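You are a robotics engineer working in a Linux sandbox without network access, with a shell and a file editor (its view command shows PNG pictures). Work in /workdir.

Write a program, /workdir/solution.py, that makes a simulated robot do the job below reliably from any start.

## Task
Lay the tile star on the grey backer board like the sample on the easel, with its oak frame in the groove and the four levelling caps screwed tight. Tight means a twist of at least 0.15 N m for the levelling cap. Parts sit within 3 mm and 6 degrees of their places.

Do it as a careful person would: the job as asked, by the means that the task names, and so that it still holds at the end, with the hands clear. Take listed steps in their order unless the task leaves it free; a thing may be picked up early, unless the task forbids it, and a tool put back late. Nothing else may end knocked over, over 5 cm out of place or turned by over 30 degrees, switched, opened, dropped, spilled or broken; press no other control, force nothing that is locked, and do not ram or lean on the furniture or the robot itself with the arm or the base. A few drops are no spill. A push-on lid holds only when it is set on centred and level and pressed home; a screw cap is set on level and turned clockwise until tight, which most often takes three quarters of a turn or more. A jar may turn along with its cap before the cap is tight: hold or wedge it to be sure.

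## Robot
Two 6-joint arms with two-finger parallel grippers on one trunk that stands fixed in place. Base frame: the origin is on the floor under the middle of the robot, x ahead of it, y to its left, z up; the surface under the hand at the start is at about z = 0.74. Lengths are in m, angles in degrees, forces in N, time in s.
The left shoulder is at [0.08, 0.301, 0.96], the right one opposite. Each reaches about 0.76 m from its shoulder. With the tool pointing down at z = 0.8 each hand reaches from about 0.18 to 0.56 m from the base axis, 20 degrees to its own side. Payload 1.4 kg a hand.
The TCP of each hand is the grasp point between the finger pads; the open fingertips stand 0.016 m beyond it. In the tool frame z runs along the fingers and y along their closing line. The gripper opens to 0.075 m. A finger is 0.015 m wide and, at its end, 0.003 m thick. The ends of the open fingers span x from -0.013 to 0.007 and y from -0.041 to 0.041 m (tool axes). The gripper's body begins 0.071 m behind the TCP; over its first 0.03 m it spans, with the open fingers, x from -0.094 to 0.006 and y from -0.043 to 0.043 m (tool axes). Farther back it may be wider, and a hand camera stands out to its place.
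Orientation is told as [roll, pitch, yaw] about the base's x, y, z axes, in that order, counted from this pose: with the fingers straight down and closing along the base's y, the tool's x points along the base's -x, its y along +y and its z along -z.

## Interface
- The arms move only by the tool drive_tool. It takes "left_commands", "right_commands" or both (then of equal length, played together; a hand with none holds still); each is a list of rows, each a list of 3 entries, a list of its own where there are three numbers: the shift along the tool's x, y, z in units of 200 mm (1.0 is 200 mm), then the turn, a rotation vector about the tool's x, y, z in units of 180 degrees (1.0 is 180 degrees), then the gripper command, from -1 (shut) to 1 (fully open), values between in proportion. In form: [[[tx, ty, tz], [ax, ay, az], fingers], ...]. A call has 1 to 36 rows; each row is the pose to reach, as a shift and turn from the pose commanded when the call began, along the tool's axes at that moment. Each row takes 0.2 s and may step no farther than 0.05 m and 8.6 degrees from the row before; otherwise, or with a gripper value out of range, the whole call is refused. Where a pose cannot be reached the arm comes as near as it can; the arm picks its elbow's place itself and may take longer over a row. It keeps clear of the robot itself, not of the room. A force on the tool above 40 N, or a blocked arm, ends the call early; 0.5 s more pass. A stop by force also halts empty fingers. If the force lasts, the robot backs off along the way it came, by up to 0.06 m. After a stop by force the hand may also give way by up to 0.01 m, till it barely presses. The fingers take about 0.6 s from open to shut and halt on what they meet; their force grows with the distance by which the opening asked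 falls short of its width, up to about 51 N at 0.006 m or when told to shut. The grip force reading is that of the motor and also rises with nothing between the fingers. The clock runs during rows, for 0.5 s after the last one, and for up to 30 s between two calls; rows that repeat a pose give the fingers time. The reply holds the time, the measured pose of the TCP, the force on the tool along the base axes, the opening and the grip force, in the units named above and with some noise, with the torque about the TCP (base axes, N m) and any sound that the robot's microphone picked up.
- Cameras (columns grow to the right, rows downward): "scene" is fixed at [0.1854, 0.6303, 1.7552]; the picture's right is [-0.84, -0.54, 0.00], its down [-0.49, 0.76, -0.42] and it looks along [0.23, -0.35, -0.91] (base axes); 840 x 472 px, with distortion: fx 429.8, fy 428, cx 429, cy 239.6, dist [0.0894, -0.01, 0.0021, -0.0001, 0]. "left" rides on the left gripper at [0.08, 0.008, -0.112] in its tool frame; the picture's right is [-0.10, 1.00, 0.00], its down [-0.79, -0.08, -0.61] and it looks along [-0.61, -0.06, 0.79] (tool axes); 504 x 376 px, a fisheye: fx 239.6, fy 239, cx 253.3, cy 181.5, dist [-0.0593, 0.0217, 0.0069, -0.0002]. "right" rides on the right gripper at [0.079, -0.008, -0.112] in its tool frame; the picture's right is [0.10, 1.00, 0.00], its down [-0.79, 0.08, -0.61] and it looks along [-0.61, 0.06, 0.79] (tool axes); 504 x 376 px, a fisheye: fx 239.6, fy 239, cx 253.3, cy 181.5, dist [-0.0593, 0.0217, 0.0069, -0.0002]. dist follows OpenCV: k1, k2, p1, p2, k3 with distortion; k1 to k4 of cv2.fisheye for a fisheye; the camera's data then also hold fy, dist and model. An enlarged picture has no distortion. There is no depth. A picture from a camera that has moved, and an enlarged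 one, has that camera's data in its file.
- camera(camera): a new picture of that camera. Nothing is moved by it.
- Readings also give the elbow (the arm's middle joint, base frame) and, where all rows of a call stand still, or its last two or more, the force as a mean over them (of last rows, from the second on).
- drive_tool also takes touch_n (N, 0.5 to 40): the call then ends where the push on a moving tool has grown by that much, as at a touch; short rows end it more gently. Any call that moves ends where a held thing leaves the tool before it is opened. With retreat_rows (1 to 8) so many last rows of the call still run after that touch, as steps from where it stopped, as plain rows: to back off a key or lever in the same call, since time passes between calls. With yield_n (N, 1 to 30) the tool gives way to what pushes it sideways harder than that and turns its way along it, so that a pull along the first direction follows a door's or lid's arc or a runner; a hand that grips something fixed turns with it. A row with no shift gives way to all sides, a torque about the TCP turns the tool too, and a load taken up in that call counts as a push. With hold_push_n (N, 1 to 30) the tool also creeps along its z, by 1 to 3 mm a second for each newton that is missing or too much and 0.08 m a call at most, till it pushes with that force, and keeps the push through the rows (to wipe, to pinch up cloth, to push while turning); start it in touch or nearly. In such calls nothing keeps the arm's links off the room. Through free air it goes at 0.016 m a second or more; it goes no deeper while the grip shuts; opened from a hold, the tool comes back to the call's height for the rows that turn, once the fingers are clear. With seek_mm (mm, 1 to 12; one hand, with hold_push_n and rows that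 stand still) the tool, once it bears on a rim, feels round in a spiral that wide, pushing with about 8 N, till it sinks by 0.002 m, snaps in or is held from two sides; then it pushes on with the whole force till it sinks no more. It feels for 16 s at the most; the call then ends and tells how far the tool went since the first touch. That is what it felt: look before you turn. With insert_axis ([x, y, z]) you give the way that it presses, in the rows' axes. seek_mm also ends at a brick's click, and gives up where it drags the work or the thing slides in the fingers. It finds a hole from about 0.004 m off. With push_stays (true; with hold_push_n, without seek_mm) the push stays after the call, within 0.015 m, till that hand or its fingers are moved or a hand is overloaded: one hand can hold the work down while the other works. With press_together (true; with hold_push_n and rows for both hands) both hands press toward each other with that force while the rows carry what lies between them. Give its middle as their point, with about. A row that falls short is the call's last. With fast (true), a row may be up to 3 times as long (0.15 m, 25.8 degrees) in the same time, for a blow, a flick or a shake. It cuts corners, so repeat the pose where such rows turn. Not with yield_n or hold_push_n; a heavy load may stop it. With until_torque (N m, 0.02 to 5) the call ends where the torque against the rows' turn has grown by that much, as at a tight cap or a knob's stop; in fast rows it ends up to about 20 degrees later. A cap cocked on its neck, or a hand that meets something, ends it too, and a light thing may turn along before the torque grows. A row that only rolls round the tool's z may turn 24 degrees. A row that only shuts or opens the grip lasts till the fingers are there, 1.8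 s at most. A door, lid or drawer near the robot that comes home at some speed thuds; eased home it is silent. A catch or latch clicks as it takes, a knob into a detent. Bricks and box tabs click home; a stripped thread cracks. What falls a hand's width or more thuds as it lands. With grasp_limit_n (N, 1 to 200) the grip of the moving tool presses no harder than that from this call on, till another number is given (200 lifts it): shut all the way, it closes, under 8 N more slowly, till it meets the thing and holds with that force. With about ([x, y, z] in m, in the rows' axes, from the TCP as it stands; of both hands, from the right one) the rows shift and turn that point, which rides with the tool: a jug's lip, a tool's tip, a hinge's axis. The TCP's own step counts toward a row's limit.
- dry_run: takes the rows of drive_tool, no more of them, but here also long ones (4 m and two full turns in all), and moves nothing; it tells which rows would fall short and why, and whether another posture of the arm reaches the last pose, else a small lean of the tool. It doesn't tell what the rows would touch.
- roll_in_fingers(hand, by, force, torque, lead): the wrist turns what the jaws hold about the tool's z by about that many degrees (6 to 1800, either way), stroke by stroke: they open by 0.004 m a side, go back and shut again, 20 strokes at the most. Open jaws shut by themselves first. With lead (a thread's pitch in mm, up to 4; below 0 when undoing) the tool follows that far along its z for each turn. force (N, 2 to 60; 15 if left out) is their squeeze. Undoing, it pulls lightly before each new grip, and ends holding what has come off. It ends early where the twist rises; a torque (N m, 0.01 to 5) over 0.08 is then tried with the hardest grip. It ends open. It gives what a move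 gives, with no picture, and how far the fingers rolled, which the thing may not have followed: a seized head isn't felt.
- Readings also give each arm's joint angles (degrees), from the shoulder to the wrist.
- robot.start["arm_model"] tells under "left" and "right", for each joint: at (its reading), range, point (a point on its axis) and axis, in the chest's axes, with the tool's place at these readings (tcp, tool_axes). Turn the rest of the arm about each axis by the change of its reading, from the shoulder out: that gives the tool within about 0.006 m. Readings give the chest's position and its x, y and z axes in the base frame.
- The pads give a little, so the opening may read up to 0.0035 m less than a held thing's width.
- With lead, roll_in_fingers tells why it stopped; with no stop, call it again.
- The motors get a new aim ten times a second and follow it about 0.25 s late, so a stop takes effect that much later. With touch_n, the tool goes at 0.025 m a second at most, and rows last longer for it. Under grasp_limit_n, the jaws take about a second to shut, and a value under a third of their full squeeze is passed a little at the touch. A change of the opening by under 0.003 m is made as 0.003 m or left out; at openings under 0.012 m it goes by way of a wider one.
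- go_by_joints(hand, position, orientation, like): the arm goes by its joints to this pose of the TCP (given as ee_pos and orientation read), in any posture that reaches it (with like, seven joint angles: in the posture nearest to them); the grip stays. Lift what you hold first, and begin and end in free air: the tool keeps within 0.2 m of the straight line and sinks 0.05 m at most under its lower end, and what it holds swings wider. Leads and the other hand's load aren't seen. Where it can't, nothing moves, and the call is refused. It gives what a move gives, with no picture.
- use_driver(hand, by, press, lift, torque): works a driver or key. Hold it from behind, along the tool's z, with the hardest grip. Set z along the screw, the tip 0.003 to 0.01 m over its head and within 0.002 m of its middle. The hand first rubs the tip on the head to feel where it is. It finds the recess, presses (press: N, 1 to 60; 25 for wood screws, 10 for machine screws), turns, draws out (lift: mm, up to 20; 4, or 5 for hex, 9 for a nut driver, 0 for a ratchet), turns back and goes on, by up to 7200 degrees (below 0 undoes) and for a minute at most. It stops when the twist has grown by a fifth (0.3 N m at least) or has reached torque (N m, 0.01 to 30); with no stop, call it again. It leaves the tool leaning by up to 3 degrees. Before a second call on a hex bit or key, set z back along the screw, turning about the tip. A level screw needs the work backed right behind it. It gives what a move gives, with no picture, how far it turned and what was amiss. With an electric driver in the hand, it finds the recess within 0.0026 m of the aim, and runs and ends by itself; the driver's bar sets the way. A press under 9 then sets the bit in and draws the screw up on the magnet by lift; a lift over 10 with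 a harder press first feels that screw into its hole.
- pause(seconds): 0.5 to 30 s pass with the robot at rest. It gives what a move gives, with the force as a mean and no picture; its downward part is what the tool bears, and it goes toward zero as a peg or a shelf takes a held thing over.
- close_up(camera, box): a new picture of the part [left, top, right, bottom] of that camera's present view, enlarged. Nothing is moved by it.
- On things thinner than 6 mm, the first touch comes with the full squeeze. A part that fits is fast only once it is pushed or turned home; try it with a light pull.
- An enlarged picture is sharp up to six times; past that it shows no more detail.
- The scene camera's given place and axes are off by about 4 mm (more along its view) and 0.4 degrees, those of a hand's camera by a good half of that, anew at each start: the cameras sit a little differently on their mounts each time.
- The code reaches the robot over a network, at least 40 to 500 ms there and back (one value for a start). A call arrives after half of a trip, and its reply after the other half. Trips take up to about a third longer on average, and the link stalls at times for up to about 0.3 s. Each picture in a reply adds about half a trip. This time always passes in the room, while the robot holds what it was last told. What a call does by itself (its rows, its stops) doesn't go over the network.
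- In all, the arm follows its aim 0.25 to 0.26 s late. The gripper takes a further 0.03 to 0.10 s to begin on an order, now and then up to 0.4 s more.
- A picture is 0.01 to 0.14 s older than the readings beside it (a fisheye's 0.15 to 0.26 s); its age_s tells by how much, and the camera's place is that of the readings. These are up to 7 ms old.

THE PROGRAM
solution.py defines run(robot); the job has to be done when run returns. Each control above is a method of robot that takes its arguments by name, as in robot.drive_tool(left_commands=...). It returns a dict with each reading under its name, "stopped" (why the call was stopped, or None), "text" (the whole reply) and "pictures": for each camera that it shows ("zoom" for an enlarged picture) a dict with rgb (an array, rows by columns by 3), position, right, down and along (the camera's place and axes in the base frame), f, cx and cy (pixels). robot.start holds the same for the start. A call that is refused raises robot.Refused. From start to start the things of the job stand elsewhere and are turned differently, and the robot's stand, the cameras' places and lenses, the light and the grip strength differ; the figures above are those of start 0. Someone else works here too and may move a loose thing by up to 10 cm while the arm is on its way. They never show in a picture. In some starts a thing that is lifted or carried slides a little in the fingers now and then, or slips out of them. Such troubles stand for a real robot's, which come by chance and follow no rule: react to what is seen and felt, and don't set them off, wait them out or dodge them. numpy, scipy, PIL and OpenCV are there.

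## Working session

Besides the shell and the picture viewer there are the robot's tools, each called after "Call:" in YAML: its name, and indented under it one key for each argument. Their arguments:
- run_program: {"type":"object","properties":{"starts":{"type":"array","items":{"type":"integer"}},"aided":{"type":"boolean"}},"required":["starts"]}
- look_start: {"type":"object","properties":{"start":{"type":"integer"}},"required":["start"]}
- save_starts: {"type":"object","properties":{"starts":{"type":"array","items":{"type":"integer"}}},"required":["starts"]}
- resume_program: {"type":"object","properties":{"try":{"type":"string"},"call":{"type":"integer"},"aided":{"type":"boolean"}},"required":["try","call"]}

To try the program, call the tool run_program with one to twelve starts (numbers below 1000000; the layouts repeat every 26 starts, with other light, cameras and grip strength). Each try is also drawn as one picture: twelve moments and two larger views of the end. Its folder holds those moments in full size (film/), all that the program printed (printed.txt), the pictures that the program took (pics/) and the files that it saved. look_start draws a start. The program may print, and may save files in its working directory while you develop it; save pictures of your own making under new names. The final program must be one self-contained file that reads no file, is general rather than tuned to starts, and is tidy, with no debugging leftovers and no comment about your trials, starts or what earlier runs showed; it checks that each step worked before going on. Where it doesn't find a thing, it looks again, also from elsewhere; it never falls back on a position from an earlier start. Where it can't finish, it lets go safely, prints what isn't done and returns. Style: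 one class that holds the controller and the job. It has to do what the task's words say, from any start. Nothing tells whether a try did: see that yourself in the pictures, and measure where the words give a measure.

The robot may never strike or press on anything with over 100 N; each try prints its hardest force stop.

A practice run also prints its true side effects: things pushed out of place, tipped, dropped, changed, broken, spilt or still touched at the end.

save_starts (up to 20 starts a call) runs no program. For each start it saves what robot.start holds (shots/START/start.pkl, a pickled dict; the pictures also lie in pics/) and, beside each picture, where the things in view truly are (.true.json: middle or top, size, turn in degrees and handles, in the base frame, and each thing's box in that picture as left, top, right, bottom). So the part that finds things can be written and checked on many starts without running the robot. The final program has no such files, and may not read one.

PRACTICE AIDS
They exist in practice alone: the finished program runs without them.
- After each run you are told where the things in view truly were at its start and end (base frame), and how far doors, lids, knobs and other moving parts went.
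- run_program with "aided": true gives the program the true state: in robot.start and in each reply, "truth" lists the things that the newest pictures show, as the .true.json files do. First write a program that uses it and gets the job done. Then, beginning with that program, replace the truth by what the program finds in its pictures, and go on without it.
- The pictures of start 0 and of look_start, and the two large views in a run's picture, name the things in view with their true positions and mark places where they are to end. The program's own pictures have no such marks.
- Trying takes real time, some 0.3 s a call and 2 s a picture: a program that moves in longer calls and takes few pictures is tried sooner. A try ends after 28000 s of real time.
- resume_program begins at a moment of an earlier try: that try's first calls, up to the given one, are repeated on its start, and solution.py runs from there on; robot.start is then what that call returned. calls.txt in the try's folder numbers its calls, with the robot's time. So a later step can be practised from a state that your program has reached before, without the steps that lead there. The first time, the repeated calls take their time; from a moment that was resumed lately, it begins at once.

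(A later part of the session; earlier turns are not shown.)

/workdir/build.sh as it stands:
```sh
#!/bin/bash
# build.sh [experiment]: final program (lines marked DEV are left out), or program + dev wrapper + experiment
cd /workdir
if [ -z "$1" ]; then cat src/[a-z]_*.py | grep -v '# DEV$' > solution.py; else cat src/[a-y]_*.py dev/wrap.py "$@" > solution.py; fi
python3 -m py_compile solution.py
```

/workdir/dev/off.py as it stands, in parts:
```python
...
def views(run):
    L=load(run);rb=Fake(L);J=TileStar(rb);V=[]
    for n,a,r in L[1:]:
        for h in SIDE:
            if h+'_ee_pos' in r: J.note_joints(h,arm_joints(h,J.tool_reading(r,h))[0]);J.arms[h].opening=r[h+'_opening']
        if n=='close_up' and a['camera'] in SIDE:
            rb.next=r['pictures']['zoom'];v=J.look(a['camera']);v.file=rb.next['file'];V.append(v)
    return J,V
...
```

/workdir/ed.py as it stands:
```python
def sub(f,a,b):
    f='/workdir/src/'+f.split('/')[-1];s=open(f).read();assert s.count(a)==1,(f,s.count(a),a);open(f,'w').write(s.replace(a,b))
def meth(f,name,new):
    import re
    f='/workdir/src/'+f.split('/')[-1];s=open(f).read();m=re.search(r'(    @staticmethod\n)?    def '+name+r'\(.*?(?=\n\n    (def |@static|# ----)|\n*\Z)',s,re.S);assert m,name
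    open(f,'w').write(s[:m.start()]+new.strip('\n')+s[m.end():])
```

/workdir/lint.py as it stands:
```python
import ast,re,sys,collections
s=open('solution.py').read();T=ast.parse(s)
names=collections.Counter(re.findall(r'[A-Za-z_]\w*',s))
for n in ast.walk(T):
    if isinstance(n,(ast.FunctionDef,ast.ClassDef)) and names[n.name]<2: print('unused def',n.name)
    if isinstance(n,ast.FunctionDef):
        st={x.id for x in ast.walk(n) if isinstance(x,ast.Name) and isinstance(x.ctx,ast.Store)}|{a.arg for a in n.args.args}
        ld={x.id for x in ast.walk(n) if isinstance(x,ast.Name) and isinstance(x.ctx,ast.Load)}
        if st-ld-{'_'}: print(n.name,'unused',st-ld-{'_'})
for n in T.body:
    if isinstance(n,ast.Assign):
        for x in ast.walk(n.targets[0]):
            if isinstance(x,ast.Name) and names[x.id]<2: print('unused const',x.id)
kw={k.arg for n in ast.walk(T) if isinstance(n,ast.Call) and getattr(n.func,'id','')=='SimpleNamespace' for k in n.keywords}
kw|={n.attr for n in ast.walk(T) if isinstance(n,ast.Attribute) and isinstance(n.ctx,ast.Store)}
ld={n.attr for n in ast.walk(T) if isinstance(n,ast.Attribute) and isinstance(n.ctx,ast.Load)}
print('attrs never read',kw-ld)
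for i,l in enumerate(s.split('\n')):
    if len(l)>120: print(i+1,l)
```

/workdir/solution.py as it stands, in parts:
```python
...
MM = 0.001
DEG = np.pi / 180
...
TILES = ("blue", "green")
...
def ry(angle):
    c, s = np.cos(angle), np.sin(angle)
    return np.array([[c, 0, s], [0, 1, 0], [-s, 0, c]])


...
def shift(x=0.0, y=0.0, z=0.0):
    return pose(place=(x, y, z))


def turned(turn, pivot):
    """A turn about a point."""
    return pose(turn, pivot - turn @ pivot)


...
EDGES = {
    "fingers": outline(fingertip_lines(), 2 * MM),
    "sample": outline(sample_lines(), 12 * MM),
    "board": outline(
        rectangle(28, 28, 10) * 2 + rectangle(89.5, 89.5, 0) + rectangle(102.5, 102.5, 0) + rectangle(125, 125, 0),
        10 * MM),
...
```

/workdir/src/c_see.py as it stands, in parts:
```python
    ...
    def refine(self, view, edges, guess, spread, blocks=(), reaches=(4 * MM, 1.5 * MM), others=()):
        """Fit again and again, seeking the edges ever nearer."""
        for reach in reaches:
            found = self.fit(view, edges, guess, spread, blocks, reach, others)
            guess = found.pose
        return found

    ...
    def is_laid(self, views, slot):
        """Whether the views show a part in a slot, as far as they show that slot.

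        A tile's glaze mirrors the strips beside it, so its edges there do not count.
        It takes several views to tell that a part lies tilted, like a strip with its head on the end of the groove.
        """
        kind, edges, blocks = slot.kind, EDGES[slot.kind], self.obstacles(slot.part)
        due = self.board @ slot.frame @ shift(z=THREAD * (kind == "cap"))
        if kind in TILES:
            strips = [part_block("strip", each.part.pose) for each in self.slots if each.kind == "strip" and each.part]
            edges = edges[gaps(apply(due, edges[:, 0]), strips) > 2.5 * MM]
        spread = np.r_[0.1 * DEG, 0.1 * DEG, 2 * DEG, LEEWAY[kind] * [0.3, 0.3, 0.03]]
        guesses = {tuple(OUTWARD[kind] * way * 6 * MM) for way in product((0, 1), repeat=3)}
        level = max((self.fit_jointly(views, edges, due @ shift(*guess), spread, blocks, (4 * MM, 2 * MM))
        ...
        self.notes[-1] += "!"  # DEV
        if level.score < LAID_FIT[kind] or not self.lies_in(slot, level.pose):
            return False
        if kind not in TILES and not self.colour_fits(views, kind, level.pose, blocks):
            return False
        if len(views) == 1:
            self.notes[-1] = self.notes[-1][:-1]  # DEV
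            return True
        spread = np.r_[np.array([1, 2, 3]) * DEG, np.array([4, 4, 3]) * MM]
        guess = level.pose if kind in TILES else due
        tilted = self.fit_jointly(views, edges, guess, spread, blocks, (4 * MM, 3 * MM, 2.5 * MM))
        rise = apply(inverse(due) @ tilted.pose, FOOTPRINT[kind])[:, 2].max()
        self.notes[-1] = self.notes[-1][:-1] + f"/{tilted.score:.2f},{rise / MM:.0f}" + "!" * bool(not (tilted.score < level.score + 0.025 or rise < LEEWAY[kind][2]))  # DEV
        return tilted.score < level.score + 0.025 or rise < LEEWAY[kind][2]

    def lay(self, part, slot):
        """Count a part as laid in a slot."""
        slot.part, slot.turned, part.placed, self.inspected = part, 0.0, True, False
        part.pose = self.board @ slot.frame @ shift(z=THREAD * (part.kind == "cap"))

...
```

```bash
cd /workdir; cat > /tmp/p1.py <<'EOF'
from ed import *
sub('c_see.py','''        spread = np.r_[np.array([1, 2, 3]) * DEG, np.array([4, 4, 3]) * MM]
        guess = level.pose if kind in TILES else due
''','''        if kind == "strip" and self.rides_up(views, due, blocks):
            return False
        spread = np.r_[np.array([1, 2, 3]) * DEG, np.array([4, 4, 3]) * MM]
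        guess = level.pose if kind in TILES else due
''')
sub('c_see.py','''    def lay(self, part, slot):''','''    def rides_up(self, views, due, blocks):
        """Whether a strip's head rests on the end wall of the groove rather than in it."""
        raised = due @ shift(2.5 * MM) @ turned(ry(-1.5 * DEG), np.array([-0.095, 0, 0]))
        spread = np.r_[np.array([1, 0.05, 0.3]) * DEG, np.array([1.5, 0.7, 0.1]) * MM]
        down, up = (self.refine(views[0], EDGES["strip"], guess, spread, blocks, (3 * MM, 2 * MM), views[1:])
                    for guess in (due, raised))
        return up.score > down.score + 0.04

    def lay(self, part, slot):''')
sub('c_see.py','''        It takes several views to tell that a part lies tilted, like a strip with its head on the end of the groove.
''','''        It takes several views to tell that a part lies tilted.
''')
EOF
PYTHONPATH=. python3 /tmp/p1.py; ./build.sh; python3 lint.py; wc solution.py; grep -n "DEV\|robot.say\|robot.keep\|self.notes\|self.last\b\|tw(" solution.py; cp -r src src_bak8; sed -n 1,400p solution.py
```

```text
unused def __init__
attrs never read set()
  2246  15325 121838 solution.py
"""Lay the tile star on the backer board, frame it and screw on the levelling caps.

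Lengths are in metres and angles in radians. Poses are 4 x 4 matrices in the base frame.
A part's own frame has its origin under its middle; the board's lies on top of its bed.
"""
from contextlib import suppress
from functools import cache
from itertools import product
from types import SimpleNamespace

import cv2
import numpy as np
from scipy.spatial.transform import Rotation

MM = 0.001
DEG = np.pi / 180
UP = np.array([0.0, 0.0, 1.0])

# The arms and their cameras.
SIDE = {"left": 1, "right": -1}
DOWN = np.diag([-1.0, 1.0, -1.0])
UPPER_ARM = 0.264
FOREARM = np.array([0.245, 0.0, 0.06])
WRIST = 0.074
HAND = np.array([-0.044, 0.0, -0.1663])
JOINT_LOW = np.array([-148, -88, 2, -88, -88, -118]) * DEG
JOINT_HIGH = np.array([148, 118, 175, 88, 88, 118]) * DEG
FARTHEST = 0.742
OPEN = 75 * MM
TIP = 15.5 * MM
WIDE_VIEW = [100, 0, 405, 250]
FINGER_VIEW = [170, 100, 336, 266]
NEAR_VIEW = [130, 20, 375, 265]

# The board and the parts.
TABLE = 0.74
BED_HEIGHT = 16.5 * MM
PITCH = 61 * MM
THREAD = 4 * MM
THREAD_TURN = 4 * 2 * np.pi
TIGHT = 0.45
SAMPLE_HEIGHT = 0.157
SAMPLE_TILT = 60 * DEG
TILES = ("blue", "green")
NAME = {"blue": "blue tile", "green": "green tile", "strip": "frame strip", "cap": "levelling cap"}
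LAID_TILE = np.array([(-23, -23, 0), (23, 23, 10)]) * MM
STRIP_TILTS = (5 * DEG, 8 * DEG)
EARLY_TILTS = (8 * DEG, 12 * DEG)
STEEP = 19 * DEG
CAGE = 21.7 * MM
HOVER = 35 * MM

# What there is to know of each kind of part. A strip or cap that lies on its side is a kind of its own.
KINDS = ("blue", "green", "strip", "cap", "fallen strip", "fallen cap")
SIZE = dict(zip(KINDS, MM * np.array([(56, 56, 10), (56, 56, 10), (191, 12, 24), (33, 33, 22),
                                      (191, 24, 12), (40, 33, 33)])))
SYMMETRY = dict(zip(KINDS, (1, 1, 2, 16, 2, 1)))
WEIGHT = dict(zip(KINDS, (0.75, 0.75, 0.35, 0.1, 0.35, 0.1)))
GRIP_HEIGHT = dict(zip(KINDS, np.array([3, 3, 17, 10.5, 3, 9]) * MM))
OPENING = dict(zip(KINDS, np.array([75, 75, 34, 50, 50, 58]) * MM))
HELD_OPENING = dict(zip(KINDS, np.array([55, 55, 11, 24, 23, 32]) * MM))
RELEASE = dict(zip(KINDS, np.array([59.5, 59.5, 22, 36, 31, 46]) * MM))
AWKWARD = dict(zip(KINDS, (6.0, 6.0, 20.0, 6.0, 20.0, 20.0)))
LAID_FIT = {"blue": 0.63, "green": 0.63, "strip": 0.58, "cap": 0.55}
STRAY_FIT = {"blue": 0.65, "green": 0.65, "strip": 0.65, "cap": 0.55}
STANDING = np.r_[np.array([0.3, 0.3, 3]) * DEG, np.array([4, 4, 0.7]) * MM]
WARMTH = {"strip": 1.2, "cap": 1.8}
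LEEWAY = dict(zip(KINDS, np.array([(7, 6.5, 5), (7, 7, 5), (7, 4, 5), (4.5, 4.5, 9)]) * MM))
OUTWARD = dict(zip(KINDS, np.array([(1, 0, 0), (1, 1, 0), (0, 0, 0), (0, 0, 0)])))
GOOD_FIT = dict(zip(KINDS, (0.75, 0.75, 0.6, 0.55, 0.6, 0.55)))


def rx(angle):
    c, s = np.cos(angle), np.sin(angle)
    return np.array([[1, 0, 0], [0, c, -s], [0, s, c]])


def ry(angle):
    c, s = np.cos(angle), np.sin(angle)
    return np.array([[c, 0, s], [0, 1, 0], [-s, 0, c]])


def rz(angle):
    c, s = np.cos(angle), np.sin(angle)
    return np.array([[c, -s, 0], [s, c, 0], [0, 0, 1]])


def pose(turn=np.eye(3), place=(0, 0, 0)):
    result = np.eye(4)
    result[:3, :3], result[:3, 3] = turn, place
    return result


def shift(x=0.0, y=0.0, z=0.0):
    return pose(place=(x, y, z))


def turned(turn, pivot):
    """A turn about a point."""
    return pose(turn, pivot - turn @ pivot)


def flat(place, z, yaw):
    """A level pose."""
    return pose(rz(yaw), (place[0], place[1], z))


def inverse(frame):
    return pose(frame[:3, :3].T, -frame[:3, :3].T @ frame[:3, 3])


def apply(frame, points):
    return np.asarray(points) @ frame[:3, :3].T + frame[:3, 3]


def yaw_of(frame):
    return np.arctan2(frame[1, 0], frame[0, 0])


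def from_twist(twist):
    """The pose of a rotation vector and a shift."""
    return pose(cv2.Rodrigues(np.asarray(twist[:3], float))[0], twist[3:])


def to_twist(frame):
    return np.r_[Rotation.from_matrix(frame[:3, :3]).as_rotvec(), frame[:3, 3]]


def unit(vectors):
    return vectors / (np.linalg.norm(vectors, axis=-1, keepdims=True) + 1e-12)


def arm_chain(hand, q):
    """The joints' points and axes, and the tool's pose, at the joint angles q."""
    base = np.array([0.06, 0.3 * SIDE[hand], 0.96])
    swing = rz(q[0])
    shoulder = base + swing[:, 0] * 0.02
    elbow = shoulder + swing @ ry(q[1])[:, 2] * UPPER_ARM
    wrist = elbow + swing @ ry(q[1] + q[2] - np.pi / 2) @ FOREARM
    pitched = swing @ ry(q[1] + q[2] + q[3] - np.pi)
    centre = wrist - pitched[:, 2] * WRIST
    spun = pitched @ rx(q[4]) @ rz(q[5])
    points = np.array([base, shoulder, elbow, wrist, centre, centre])
    axes = np.array([UP, swing[:, 1], swing[:, 1], swing[:, 1], pitched[:, 0], spun[:, 2]])
    return points, axes, pose(spun @ DOWN, centre + spun @ HAND)


def arm_joints(hand, tool):
    """The joint angles for a tool pose; beyond reach, those of the stretched arm. Also the reach to spare."""
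    spun = tool[:3, :3] @ DOWN
    centre = tool[:3, 3] - spun @ HAND - [0.06, 0.3 * SIDE[hand], 0.96]
    swing = np.arctan2(centre[1], centre[0])
    spun = rz(-swing) @ spun
    roll, pitch = -np.arcsin(np.clip(spun[1, 2], -1, 1)), np.arctan2(spun[0, 2], spun[2, 2])
    rest = rx(-roll) @ ry(-pitch) @ spun
    out = np.hypot(centre[0], centre[1]) - 0.02 + WRIST * np.sin(pitch)
    up = centre[2] + WRIST * np.cos(pitch)
    fore, span = np.hypot(FOREARM[0], FOREARM[2]), np.hypot(out, up)
    bend = np.arccos(np.clip((span**2 - UPPER_ARM**2 - fore**2) / (2 * UPPER_ARM * fore), -1, 1))
    lift = np.arctan2(out, up) - np.arctan2(fore * np.sin(bend), UPPER_ARM + fore * np.cos(bend))
    elbow = bend + np.arctan2(FOREARM[2], FOREARM[0])
    q = [swing, lift, elbow, pitch + np.pi - lift - elbow, roll, np.arctan2(rest[1, 0], rest[0, 0])]
    return np.array(q), UPPER_ARM + fore - span


def outline(lines, spacing, fewest=1):
    """Points along edges. A line is (start, end, normal, normal), with the normals of its two faces."""
    rows = []
    for start, end, first, second in lines:
        start, end = np.array(start) * MM, np.array(end) * MM
        count = max(fewest, round(np.linalg.norm(end - start) / spacing))
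        for part in (np.arange(count) + 0.5) / count:
            rows.append([start + (end - start) * part, unit(end - start), first, second])
    return np.array(rows, float)


def rectangle(x, y, z, foot=False):
    """The edges of a level rectangle with the half sides x and y (mm): a box's top, or its foot."""
    corners = [(x, -y, z), (x, y, z), (-x, y, z), (-x, -y, z)]
    normals = [rz(k * np.pi / 2)[:, 0] for k in range(4)]
    return [(corners[k], corners[(k + 1) % 4], normals[k], -UP if foot else UP) for k in range(4)]


def circle(radius, z, count, foot=False):
    lines = []
    for angle in np.arange(count) * 2 * np.pi / count:
        out, along = rz(angle)[:, 0], rz(angle)[:, 1]
        point = out * radius + UP * z
        lines.append((point - along, point + along, out, -UP if foot else UP))
    return lines


def moved_edges(frame, edges):
    return edges @ frame[:3, :3].T + np.outer([1, 0, 0, 0], frame[:3, 3])


def fingertip_lines():
    """The outlines of the open fingertips as the hand's camera sees them."""
    corners = np.array([(6.1, 47.3, -20), (6.1, 43.4, -2), (6.1, 40.4, 15.5), (6.1, 37.5, 15.5), (-5, 37.5, 15.5),
                        (-18.5, 37.5, 0), (-28.4, 37.5, -16)])
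    return [(start * [1, side, 1], end * [1, side, 1], -UP, -UP)
            for side in (1, -1) for start, end in zip(corners, corners[1:])]


def strip_lines(x=95.4, y=5.9, z=24):
    uprights = [((a * x, b * y, 0), (a * x, b * y, z), (a, 0, 0), (0, b, 0)) for a, b in product((1, -1), repeat=2)]
    return rectangle(x, y, z) + rectangle(x, y, 0, foot=True) + uprights


def sample_lines():
    """The edges of the finished star."""
    lines = rectangle(125, 125, 0) + rectangle(102, 102, 19) + rectangle(90, 90, 19)
    pattern = [((38, 25.5, 10), (89, 0, 10)), ((38, -25.5, 10), (89, 0, 10)), ((33, 89, 10), (89, 33, 10))]
    return lines + [(rz(k * np.pi / 2) @ start, rz(k * np.pi / 2) @ end, UP, UP)
                    for k in range(4) for start, end in pattern] * 2


EDGES = {
    "fingers": outline(fingertip_lines(), 2 * MM),
    "sample": outline(sample_lines(), 12 * MM),
    "board": outline(
        rectangle(28, 28, 10) * 2 + rectangle(89.5, 89.5, 0) + rectangle(102.5, 102.5, 0) + rectangle(125, 125, 0),
        10 * MM),
    "blue": outline(rectangle(28, 28, 10) + [((-28, s, 10), (28, 0, 10), UP, UP) for s in (-28, 28)], 5 * MM),
    "green": outline(rectangle(28, 28, 10) + [((-28, 28, 10), (28, -28, 10), UP, UP)], 5 * MM),
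    "strip": outline(strip_lines(), 6 * MM, 6),
    "cap": outline(circle(12.5, 22.1, 28) + circle(2.85, 22.1, 10) + circle(16.3, 0, 28, foot=True), 4 * MM),
}

# How a part lies in the frame of its fallen kind, and the turn from which a fallen cap tips onto its foot.
LYING = {"strip": pose(rx(90 * DEG), (0, 12 * MM, 6 * MM)), "cap": pose(ry(103 * DEG), (-2.4 * MM, 0, 17.2 * MM))}
TIPPING = turned(ry(-68 * DEG), np.array([-6 * MM, 0, 0]))
EDGES |= {"fallen " + kind: moved_edges(frame, EDGES[kind]) for kind, frame in LYING.items()}


def block(frame, low, high):
    """A solid box between two corners given in a frame, as (pose of its middle, half sides)."""
    low, high = np.array(low, float), np.array(high, float)
    return frame @ shift(*(low + high) / 2), (high - low) / 2


def part_block(kind, frame):
    size = SIZE[kind]
    return block(frame, size * [-0.5, -0.5, 0], size * [0.5, 0.5, 1])


def middle_of(kind, frame):
    return apply(frame, SIZE[kind] * [0, 0, 0.5])


def settled(kind, frame):
    """The kind and pose under which to list a part: right side up if it can be, and level if it is on the table."""
    if kind in LYING and abs(frame[2, 2]) < 0.7:
        spins = np.arange(0, 360, 180 if kind == "strip" else 1) * DEG
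        frames = [frame @ pose(rz(spin)) @ inverse(LYING[kind]) for spin in spins]
        kind, frame = "fallen " + kind, max(frames, key=lambda each: each[2, 2])
    if kind == "strip" and frame[2, 2] < 0:
        frame = frame @ turned(rx(np.pi), SIZE[kind] * [0, 0, 0.5])
    level = frame[2, 2] > 0.995 and np.abs(apply(frame, FOOTPRINT[kind])[:, 2] - TABLE).max() < 4.5 * MM
    return kind, flat(frame[:2, 3], TABLE, yaw_of(frame)) if level else frame


def hidden(points, eye, blocks):
    """Which points lie behind one of the blocks, seen from the eye."""
    result = np.zeros(len(points), bool)
    for frame, half in blocks:
        into = inverse(frame)
        start = apply(into, points)
        ray = apply(into, eye) - start + 1e-9
        first, second = (-half - start) / ray, (half - start) / ray
        enter, leave = np.minimum(first, second).max(1), np.maximum(first, second).min(1)
        result |= (leave > np.maximum(enter, 0.02)) & (enter < 1)
    return result


def gaps(points, blocks):
    """How far each point lies outside the nearest of the blocks."""
    if not len(blocks) or not len(points):
        return np.ones(len(points))
    frames, halves = np.array([frame for frame, _ in blocks]), np.array([half for _, half in blocks])
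    out = np.abs((points - frames[:, None, :3, 3]) @ frames[:, :3, :3]) - halves[:, None]
    return (np.linalg.norm(np.maximum(out, 0), axis=2) + np.minimum(out.max(2), 0)).min(0)


def shell(low, high, spacing):
    """Points on the faces of a box."""
    axes = [np.linspace(a, b, int((b - a) / spacing) + 2) for a, b in zip(low, high)]
    points = np.array(list(product(*axes)))
    return points[np.any((points == low) | (points == high), axis=1)]


# Sections of a finger: the tool's z, the x of its sloping back, and its thickness.
FINGER = MM * np.array([(-75, -94, 28), (-62, -94, 28), (-40, -58, 18), (-20, -33, 10), (0, -19, 5.7), (15.5, -5, 3)])


def finger_hulls(opening):
    """The corners of the convex pieces that make up the fingers, in the tool's frame."""
    return np.array([[(x, side * (opening / 2 + y), z) for z, back, thick in FINGER[k:k + 2]
                      for x in (6.5 * MM, back) for y in (0, thick)]
                     for side, k in product((1, -1), range(len(FINGER) - 1))])


def finger_points():
    """Points on both shut fingers, and the side to which each opens."""
    rows = []
    for z in TIP - np.r_[0:24:4, 24:80:9] * MM:
        back, thick = (np.interp(z, FINGER[:, 0], FINGER[:, k]) for k in (1, 2))
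        rows += [(x, side * y, z, side) for x in np.linspace(back, 6.2 * MM, 4 + int(-back / 0.012))
                 for y in (0, thick) for side in (1, -1)]
    return np.array(rows)


BODY = [block(np.eye(4), (-0.1, -0.44, 0), (0.165, 0.44, 0.865)),
        block(np.eye(4), (-0.1, -0.37, 0), (0.12, 0.37, 1.02))]
FINGER_POINTS = finger_points()
PALM_POINTS = shell((-0.094, -0.046, -0.13), (0.008, 0.046, -0.064), 0.018)
CAMERA_POINTS = shell((-0.021, -0.021, -0.04), (0.021, 0.021, 0.002), 0.012)
PART_POINTS = {kind: shell(size * [-0.5, -0.5, 0], size * [0.5, 0.5, 1], 0.011) for kind, size in SIZE.items()}
PART_POINTS["cap"] = np.array([point for point, *_ in circle(16.5, 0, 12) + circle(12.5, 22, 12)]) * MM
PART_POINTS["fallen cap"] = apply(LYING["cap"], PART_POINTS["cap"])
FOOTPRINT = {kind: points[points[:, 2] < 1 * MM] for kind, points in PART_POINTS.items()}
SLOT = {
    "blue": shift(PITCH),
    "green": shift(PITCH, PITCH),
    "strip": shift(96 * MM, 6.25 * MM, -5 * MM) @ pose(rz(np.pi / 2)),
    "cap": shift(PITCH / 2, PITCH / 2, 10 * MM),
}


def gravity_torques(points, axes, tool):
    """A rough measure of the load on each joint, in N m."""
    centres = np.array([(points[1] + points[2]) / 2, (points[2] + points[3]) / 2, (points[3] + points[4]) / 2,
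                        points[4], apply(tool, [-0.04, 0, -0.09])])
    weights = -9.81 * np.array([1.5, 1.0, 0.45, 0.4, 0.6])
    arms = centres[None] - points[:, None]
    moments = (arms[..., 1] * axes[:, :1] - arms[..., 0] * axes[:, 1:2]) * weights
    return (moments * (np.arange(1, 6) >= np.arange(6)[:, None])).sum(1)


# What calibration finds for each arm: joint offsets, the camera mount's twist, sag under load,
# play in the base joint and the shift of the arm's base.
OFFSET, MOUNT, SAG, PLAY, BASE = slice(0, 6), slice(6, 12), slice(12, 18), 18, slice(19, 22)
ERROR_USUAL = np.r_[np.array([0, -1.8, 1.7, 1, 0, 0]) * DEG, np.zeros(6),
                    np.array([0, 0.11, -0.18, 0.89, 1.8, 0]) * DEG, 0.14 * DEG, np.array([8, 0, 0]) * MM]
ERROR_SPREAD = np.r_[np.array([0.5, 0.8, 0.8, 3, 2, 3]) * DEG, [0.3 * DEG] * 3, [3 * MM] * 3,
                     np.array([0.01, 0.04, 0.08, 0.15, 0.3, 0.1]) * DEG, 0.03 * DEG, np.array([12, 4, 8]) * MM]
STIFFNESS = np.array([80, 80, 80, 20, 10, 10])
FRICTION = np.array([0.16, 0.34, 0.17, 0.2, 0.23, 0.22]) * DEG

# Views of the table: bearing (degrees, outward), radius, height and lean (degrees) of the tool.
SURVEY = [(-25, 0.31, 0.97, -2), (-18, 0.48, 0.93, 22), (10, 0.48, 0.93, 22), (38, 0.48, 0.93, 22),
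          (25, 0.31, 0.97, -2)]


class Setback(Exception):
    """A step did not work and has to be planned anew."""


class Unfinished(Exception):
    """The job cannot go on."""


class TileStar:
    """Sees, plans and moves, and with that lays the tile star."""

    def __init__(self, robot):
        self.robot = robot
        self.arms = {}
        for hand in SIDE:
            tool = self.tool_reading(robot.start, hand)
            self.arms[hand] = SimpleNamespace(
                mount=inverse(tool) @ self.camera_reading(robot.start["pictures"][hand]),
                error=ERROR_USUAL.copy(), usual=ERROR_USUAL.copy(), spread=ERROR_SPREAD.copy(),
                q=arm_joints(hand, tool)[0], aim=tool, in_sync=False, play=0.0,
                opening=OPEN, grip=1.0, held=None, parked=False)
        self.sightings = []
        self.board = None
        self.easel = None
        self.parts = []
        self.extent = np.array([(-0.125, -0.125), (0.125, 0.125)])
        self.doubts = []
        self.failures = []
        self.slack = 0.0
        self.inspected = False
        self.suspect = False
        self.slots = [SimpleNamespace(kind=kind, quarter=quarter, frame=pose(rz(quarter * np.pi / 2)) @ frame,
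                                      part=None, early=False, turned=0.0, tight=False, doubted=0)
                      for kind, frame in SLOT.items() for quarter in range(4)]

    # ---- Readings and calibration ----

    @staticmethod
    def tool_reading(reply, hand):
        turn = Rotation.from_euler("xyz", reply[hand + "_orientation"], degrees=True).as_matrix()
        return pose(turn @ DOWN, reply[hand + "_ee_pos"])

    @staticmethod
    def camera_reading(picture):
        axes = np.array([picture["right"], picture["down"], picture["along"]]).T
        return pose(Rotation.from_matrix(axes).as_matrix(), picture["position"])
```

```bash
cd /workdir; grep -n "#" solution.py; grep -n -i "trial\|start [0-9]\|layout\|earlier\|debug\|pickle\|open(\|truth\|print(" solution.py; grep -n "robot.start" solution.py
```

```text
19:# The arms and their cameras.
35:# The board and the parts.
53:# What there is to know of each kind of part. A strip or cap that lies on its side is a kind of its own.
230:# How a part lies in the frame of its fallen kind, and the turn from which a fallen cap tips onto its foot.
292:# Sections of a finger: the tool's z, the x of its sloping back, and its thickness.
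340:# What calibration finds for each arm: joint offsets, the camera mount's twist, sag under load,
341:# play in the base joint and the shift of the arm's base.
350:# Views of the table: bearing (degrees, outward), radius, height and lean (degrees) of the tool.
390:    # ---- Readings and calibration ----
471:    # ---- Pictures ----
1054:    # ---- Moving ----
1207:    # ---- Keeping clear ----
1266:    # ---- Planning ----
1652:    # ---- Getting to know the table ----
1746:    # ---- Handling parts ----
2055:    # ---- The job ----
2156:        print(f"A {NAME[slot.kind]} is not in its place")
2203:                print(f"Setback: {setback}")
2237:            print(f"Cannot go on: {reason}")
2242:        print("Not done: " + ", ".join(undone) if undone else "The star is laid and framed, and its caps are tight")
370:            tool = self.tool_reading(robot.start, hand)
372:                mount=inverse(tool) @ self.camera_reading(robot.start["pictures"][hand]),
```

```bash
cd /workdir; sed -n '/# ---- The job/,$p' solution.py | head -330; tail -5 solution.py
```

```text
    # ---- The job ----

    def open_slots(self):
        """The slots whose turn it is. A strip that is tilted in goes before the tiles.

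        The strips go in clockwise from the far one, which leaves their tails free; far caps go first.
        """
        def rank(slot):
            within = {"strip": -slot.quarter % 4, "cap": slot.quarter in (1, 2)}.get(slot.kind, 0)
            return (-1, 0) if slot.early else (list(SLOT).index(slot.kind), within)

        slots = [slot for slot in self.slots if not slot.part]
        return [slot for slot in slots if rank(slot) == min(map(rank, slots))]

    def clear_away(self, place, spared=None):
        """Move the loose part that is most in the way of reaching a place."""
        def hindrance(part):
            base = np.array([0.06, 0.3 * np.sign(place[1]), place[2]])
            way = place + unit(base - place) * np.array([[0], [0.05], [0.1]])
            return gaps(way, [part_block(part.kind, part.pose)]).min()

        for part in sorted(self.loose(), key=hindrance)[:5]:
            if part.cleared < 2 and part is not spared and hindrance(part) < 0.15:
                part.cleared += 1
                if self.move(part, shunned=place):
                    return
        self.loosen()

    def loosen(self):
        """Plan with smaller margins of reach and room from now till a part is laid, and forgive past failures."""
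        if self.slack > 3 * MM:
            raise Unfinished("there is no way to get at a part or at its place")
        self.slack += 2 * MM
        self.failures = self.failures[-1:]

    def strays(self):
        """The stray parts that are still worth a try, the highest first."""
        parts = [part for part in self.parts if self.is_stray(part) and part.cleared < 4]
        return sorted(parts, key=lambda part: -middle_of(part.kind, part.pose)[2])

    def put_right(self, part):
        """Bring a stray part to stand on the table, or else to where it can be stood up."""
        part.cleared += 1
        self.suspect |= gaps(apply(part.pose, PART_POINTS[part.kind]), [self.board_block()]).min() < 0.02
        starts = part.kind == "fallen strip" and self.beginnings(part, 1)
        if starts:
            self.pick(starts[0])
            return self.hand_over(starts[0].hand)
        tippings = [SimpleNamespace(hand=hand, grip=grasp.tool, cost=0.0)
                    for hand, grasp in product(SIDE, self.grasps(part.kind)) if grasp.tips]
        if not self.move(part, tippings):
            self.push_one([part])

    def fill(self, slots):
        """Seat a part in one of the slots, or else do what has to come before that."""
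        kind = slots[0].kind
        parts = self.loose(kind)
        if not parts:
            self.search(self.board[:3, 3], 50)
            if not self.loose(kind) and not self.strays():
                raise Unfinished(f"a {NAME[kind]} that can be laid was not found")
            return
        if any(self.rake(part) for part in self.loose() if self.reach_for(part) > FARTHEST):
            return
        if not any(start.cost < AWKWARD[kind] for part in parts for start in self.beginnings(part, 1)):
            if self.push_one(parts):
                return
        start = self.direct_way(parts, slots)
        if start:
            self.pick(start)
            return self.seat(start.hand, slots)
        endings = self.endings(slots, self.obstacles())
        if not endings and not self.endings(slots, self.obstacles(*self.loose()), 1):
            return self.loosen()
        if not endings:
            return self.clear_away((self.board @ slots[0].frame)[:3, 3])
        if not any(self.move(part, endings) for part in parts) and not any(map(self.fetch, parts)):
            self.clear_away(parts[0].pose[:3, 3], parts[0])

    def fetch(self, part, endings=()):
        """Carry a part to a handier spot, twice at the most. Tells whether it was."""
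        if part.cleared >= 2:
            return False
        part.cleared += 1
        return self.move(part, endings)

    def push_one(self, parts):
        """Push one of the parts to where it is easier to take. Tells whether there was a way to."""
        way = min(filter(None, map(self.pushing, parts)), key=lambda option: option.cost, default=None)
        if way:
            self.push(way)
        return way is not None

    def unclamped(self):
        """The filled slots whose parts are not yet held by a tight cap."""
        caps = [slot.frame[:2, 3] for slot in self.slots if slot.tight]
        return [slot for slot in self.slots
                if slot.part and all(np.linalg.norm(slot.frame[:2, 3] - cap) > 0.045 for cap in caps)]

    def unlay(self, slot):
        """Count a slot as empty again. Its part has to be found anew."""
        print(f"A {NAME[slot.kind]} is not in its place")
        self.doubts.append(slot.part.pose[:3, 3])
        self.forget(slot.part)
        slot.part, slot.doubted = None, slot.doubted + 1

    def inspect(self):
        """Look over the board for parts that are not in their places."""
        views = self.views_of(self.board[:3, 3], 0.13)
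        if not views:
            raise Setback("the board cannot be looked at")
        self.inspected, self.suspect = True, False
        for slot in [slot for slot in self.unclamped() if not self.is_laid(views, slot)]:
            self.unlay(slot)
        if self.missing() and not self.doubts:
            self.take_stock(views)

    def step(self):
        """Do the next thing. Tells whether there was anything left to do."""
        slots = self.open_slots()
        holding = [hand for hand, arm in self.arms.items() if arm.held]
        untight = [slot for slot in self.slots if slot.kind == "cap" and slot.part and not slot.tight]
        capless = not any(self.filled("cap", quarter) for quarter in range(4))
        if holding:
            self.put_aside(holding[0])
        elif self.doubts:
            self.search(self.doubts.pop(), 6)
        elif self.strays():
            self.put_right(self.strays()[0])
        elif self.suspect or not self.inspected and not untight and (not slots or slots[0].kind == "cap" and capless):
            self.inspect()
        elif untight:
            self.tighten(untight[0])
        elif slots:
            self.fill(slots)
        else:
            return False
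        return True

    def work(self):
        """Work step by step, and plan anew after each setback."""
        setbacks = 0
        for _ in range(150):
            try:
                if not self.step():
                    return
            except (Setback, self.robot.Refused) as setback:
                setbacks += 1
                print(f"Setback: {setback}")
                if setbacks > 25:
                    break
        raise Unfinished("too much went wrong")

    def choose_early_strips(self):
        """Mark the strips that would be hard to reach over the tiles."""
        blocks = self.obstacles(*self.loose())
        blocks += [block(self.board @ slot.frame, *LAID_TILE) for slot in self.slots if slot.kind in TILES]
        for slot in self.slots:
            slot.early = slot.kind == "strip" and not any(way.cost < 3.7 for way in self.endings([slot], blocks, 1))

    def withdraw(self, hand):
        """Set down what a hand still holds, and park it."""
        arm = self.arms[hand]
        with suppress(Setback, Unfinished, self.robot.Refused):
            if arm.held:
                self.put_aside(hand)
        with suppress(Setback, self.robot.Refused):
            if arm.held:
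                tool = self.true_tool(hand)
                height = apply(tool @ arm.held.pose, PART_POINTS[arm.held.part.kind])[:, 2].min() - TABLE
                self.slide(hand, [shift(z=-height) @ tool], touch_n=4)
                self.let_go(hand, OPENING[arm.held.part.kind])
        with suppress(Setback, self.robot.Refused):
            if not arm.parked:
                self.park(hand)

    def do_job(self):
        try:
            self.get_ready()
            self.choose_early_strips()
            self.work()
        except (Setback, Unfinished, self.robot.Refused) as reason:
            print(f"Cannot go on: {reason}")
        for hand in SIDE:
            self.withdraw(hand)
        undone = [f"a {NAME[slot.kind]} is not {'tight' if slot.part else 'laid'}" for slot in self.slots
                  if not slot.part or slot.kind == "cap" and not slot.tight]
        print("Not done: " + ", ".join(undone) if undone else "The star is laid and framed, and its caps are tight")


def run(robot):
    TileStar(robot).do_job()
        print("Not done: " + ", ".join(undone) if undone else "The star is laid and framed, and its caps are tight")


def run(robot):
    TileStar(robot).do_job()
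```

```bash
cd /workdir; cp solution.py final_v1.py
```

```text
(no output)
```

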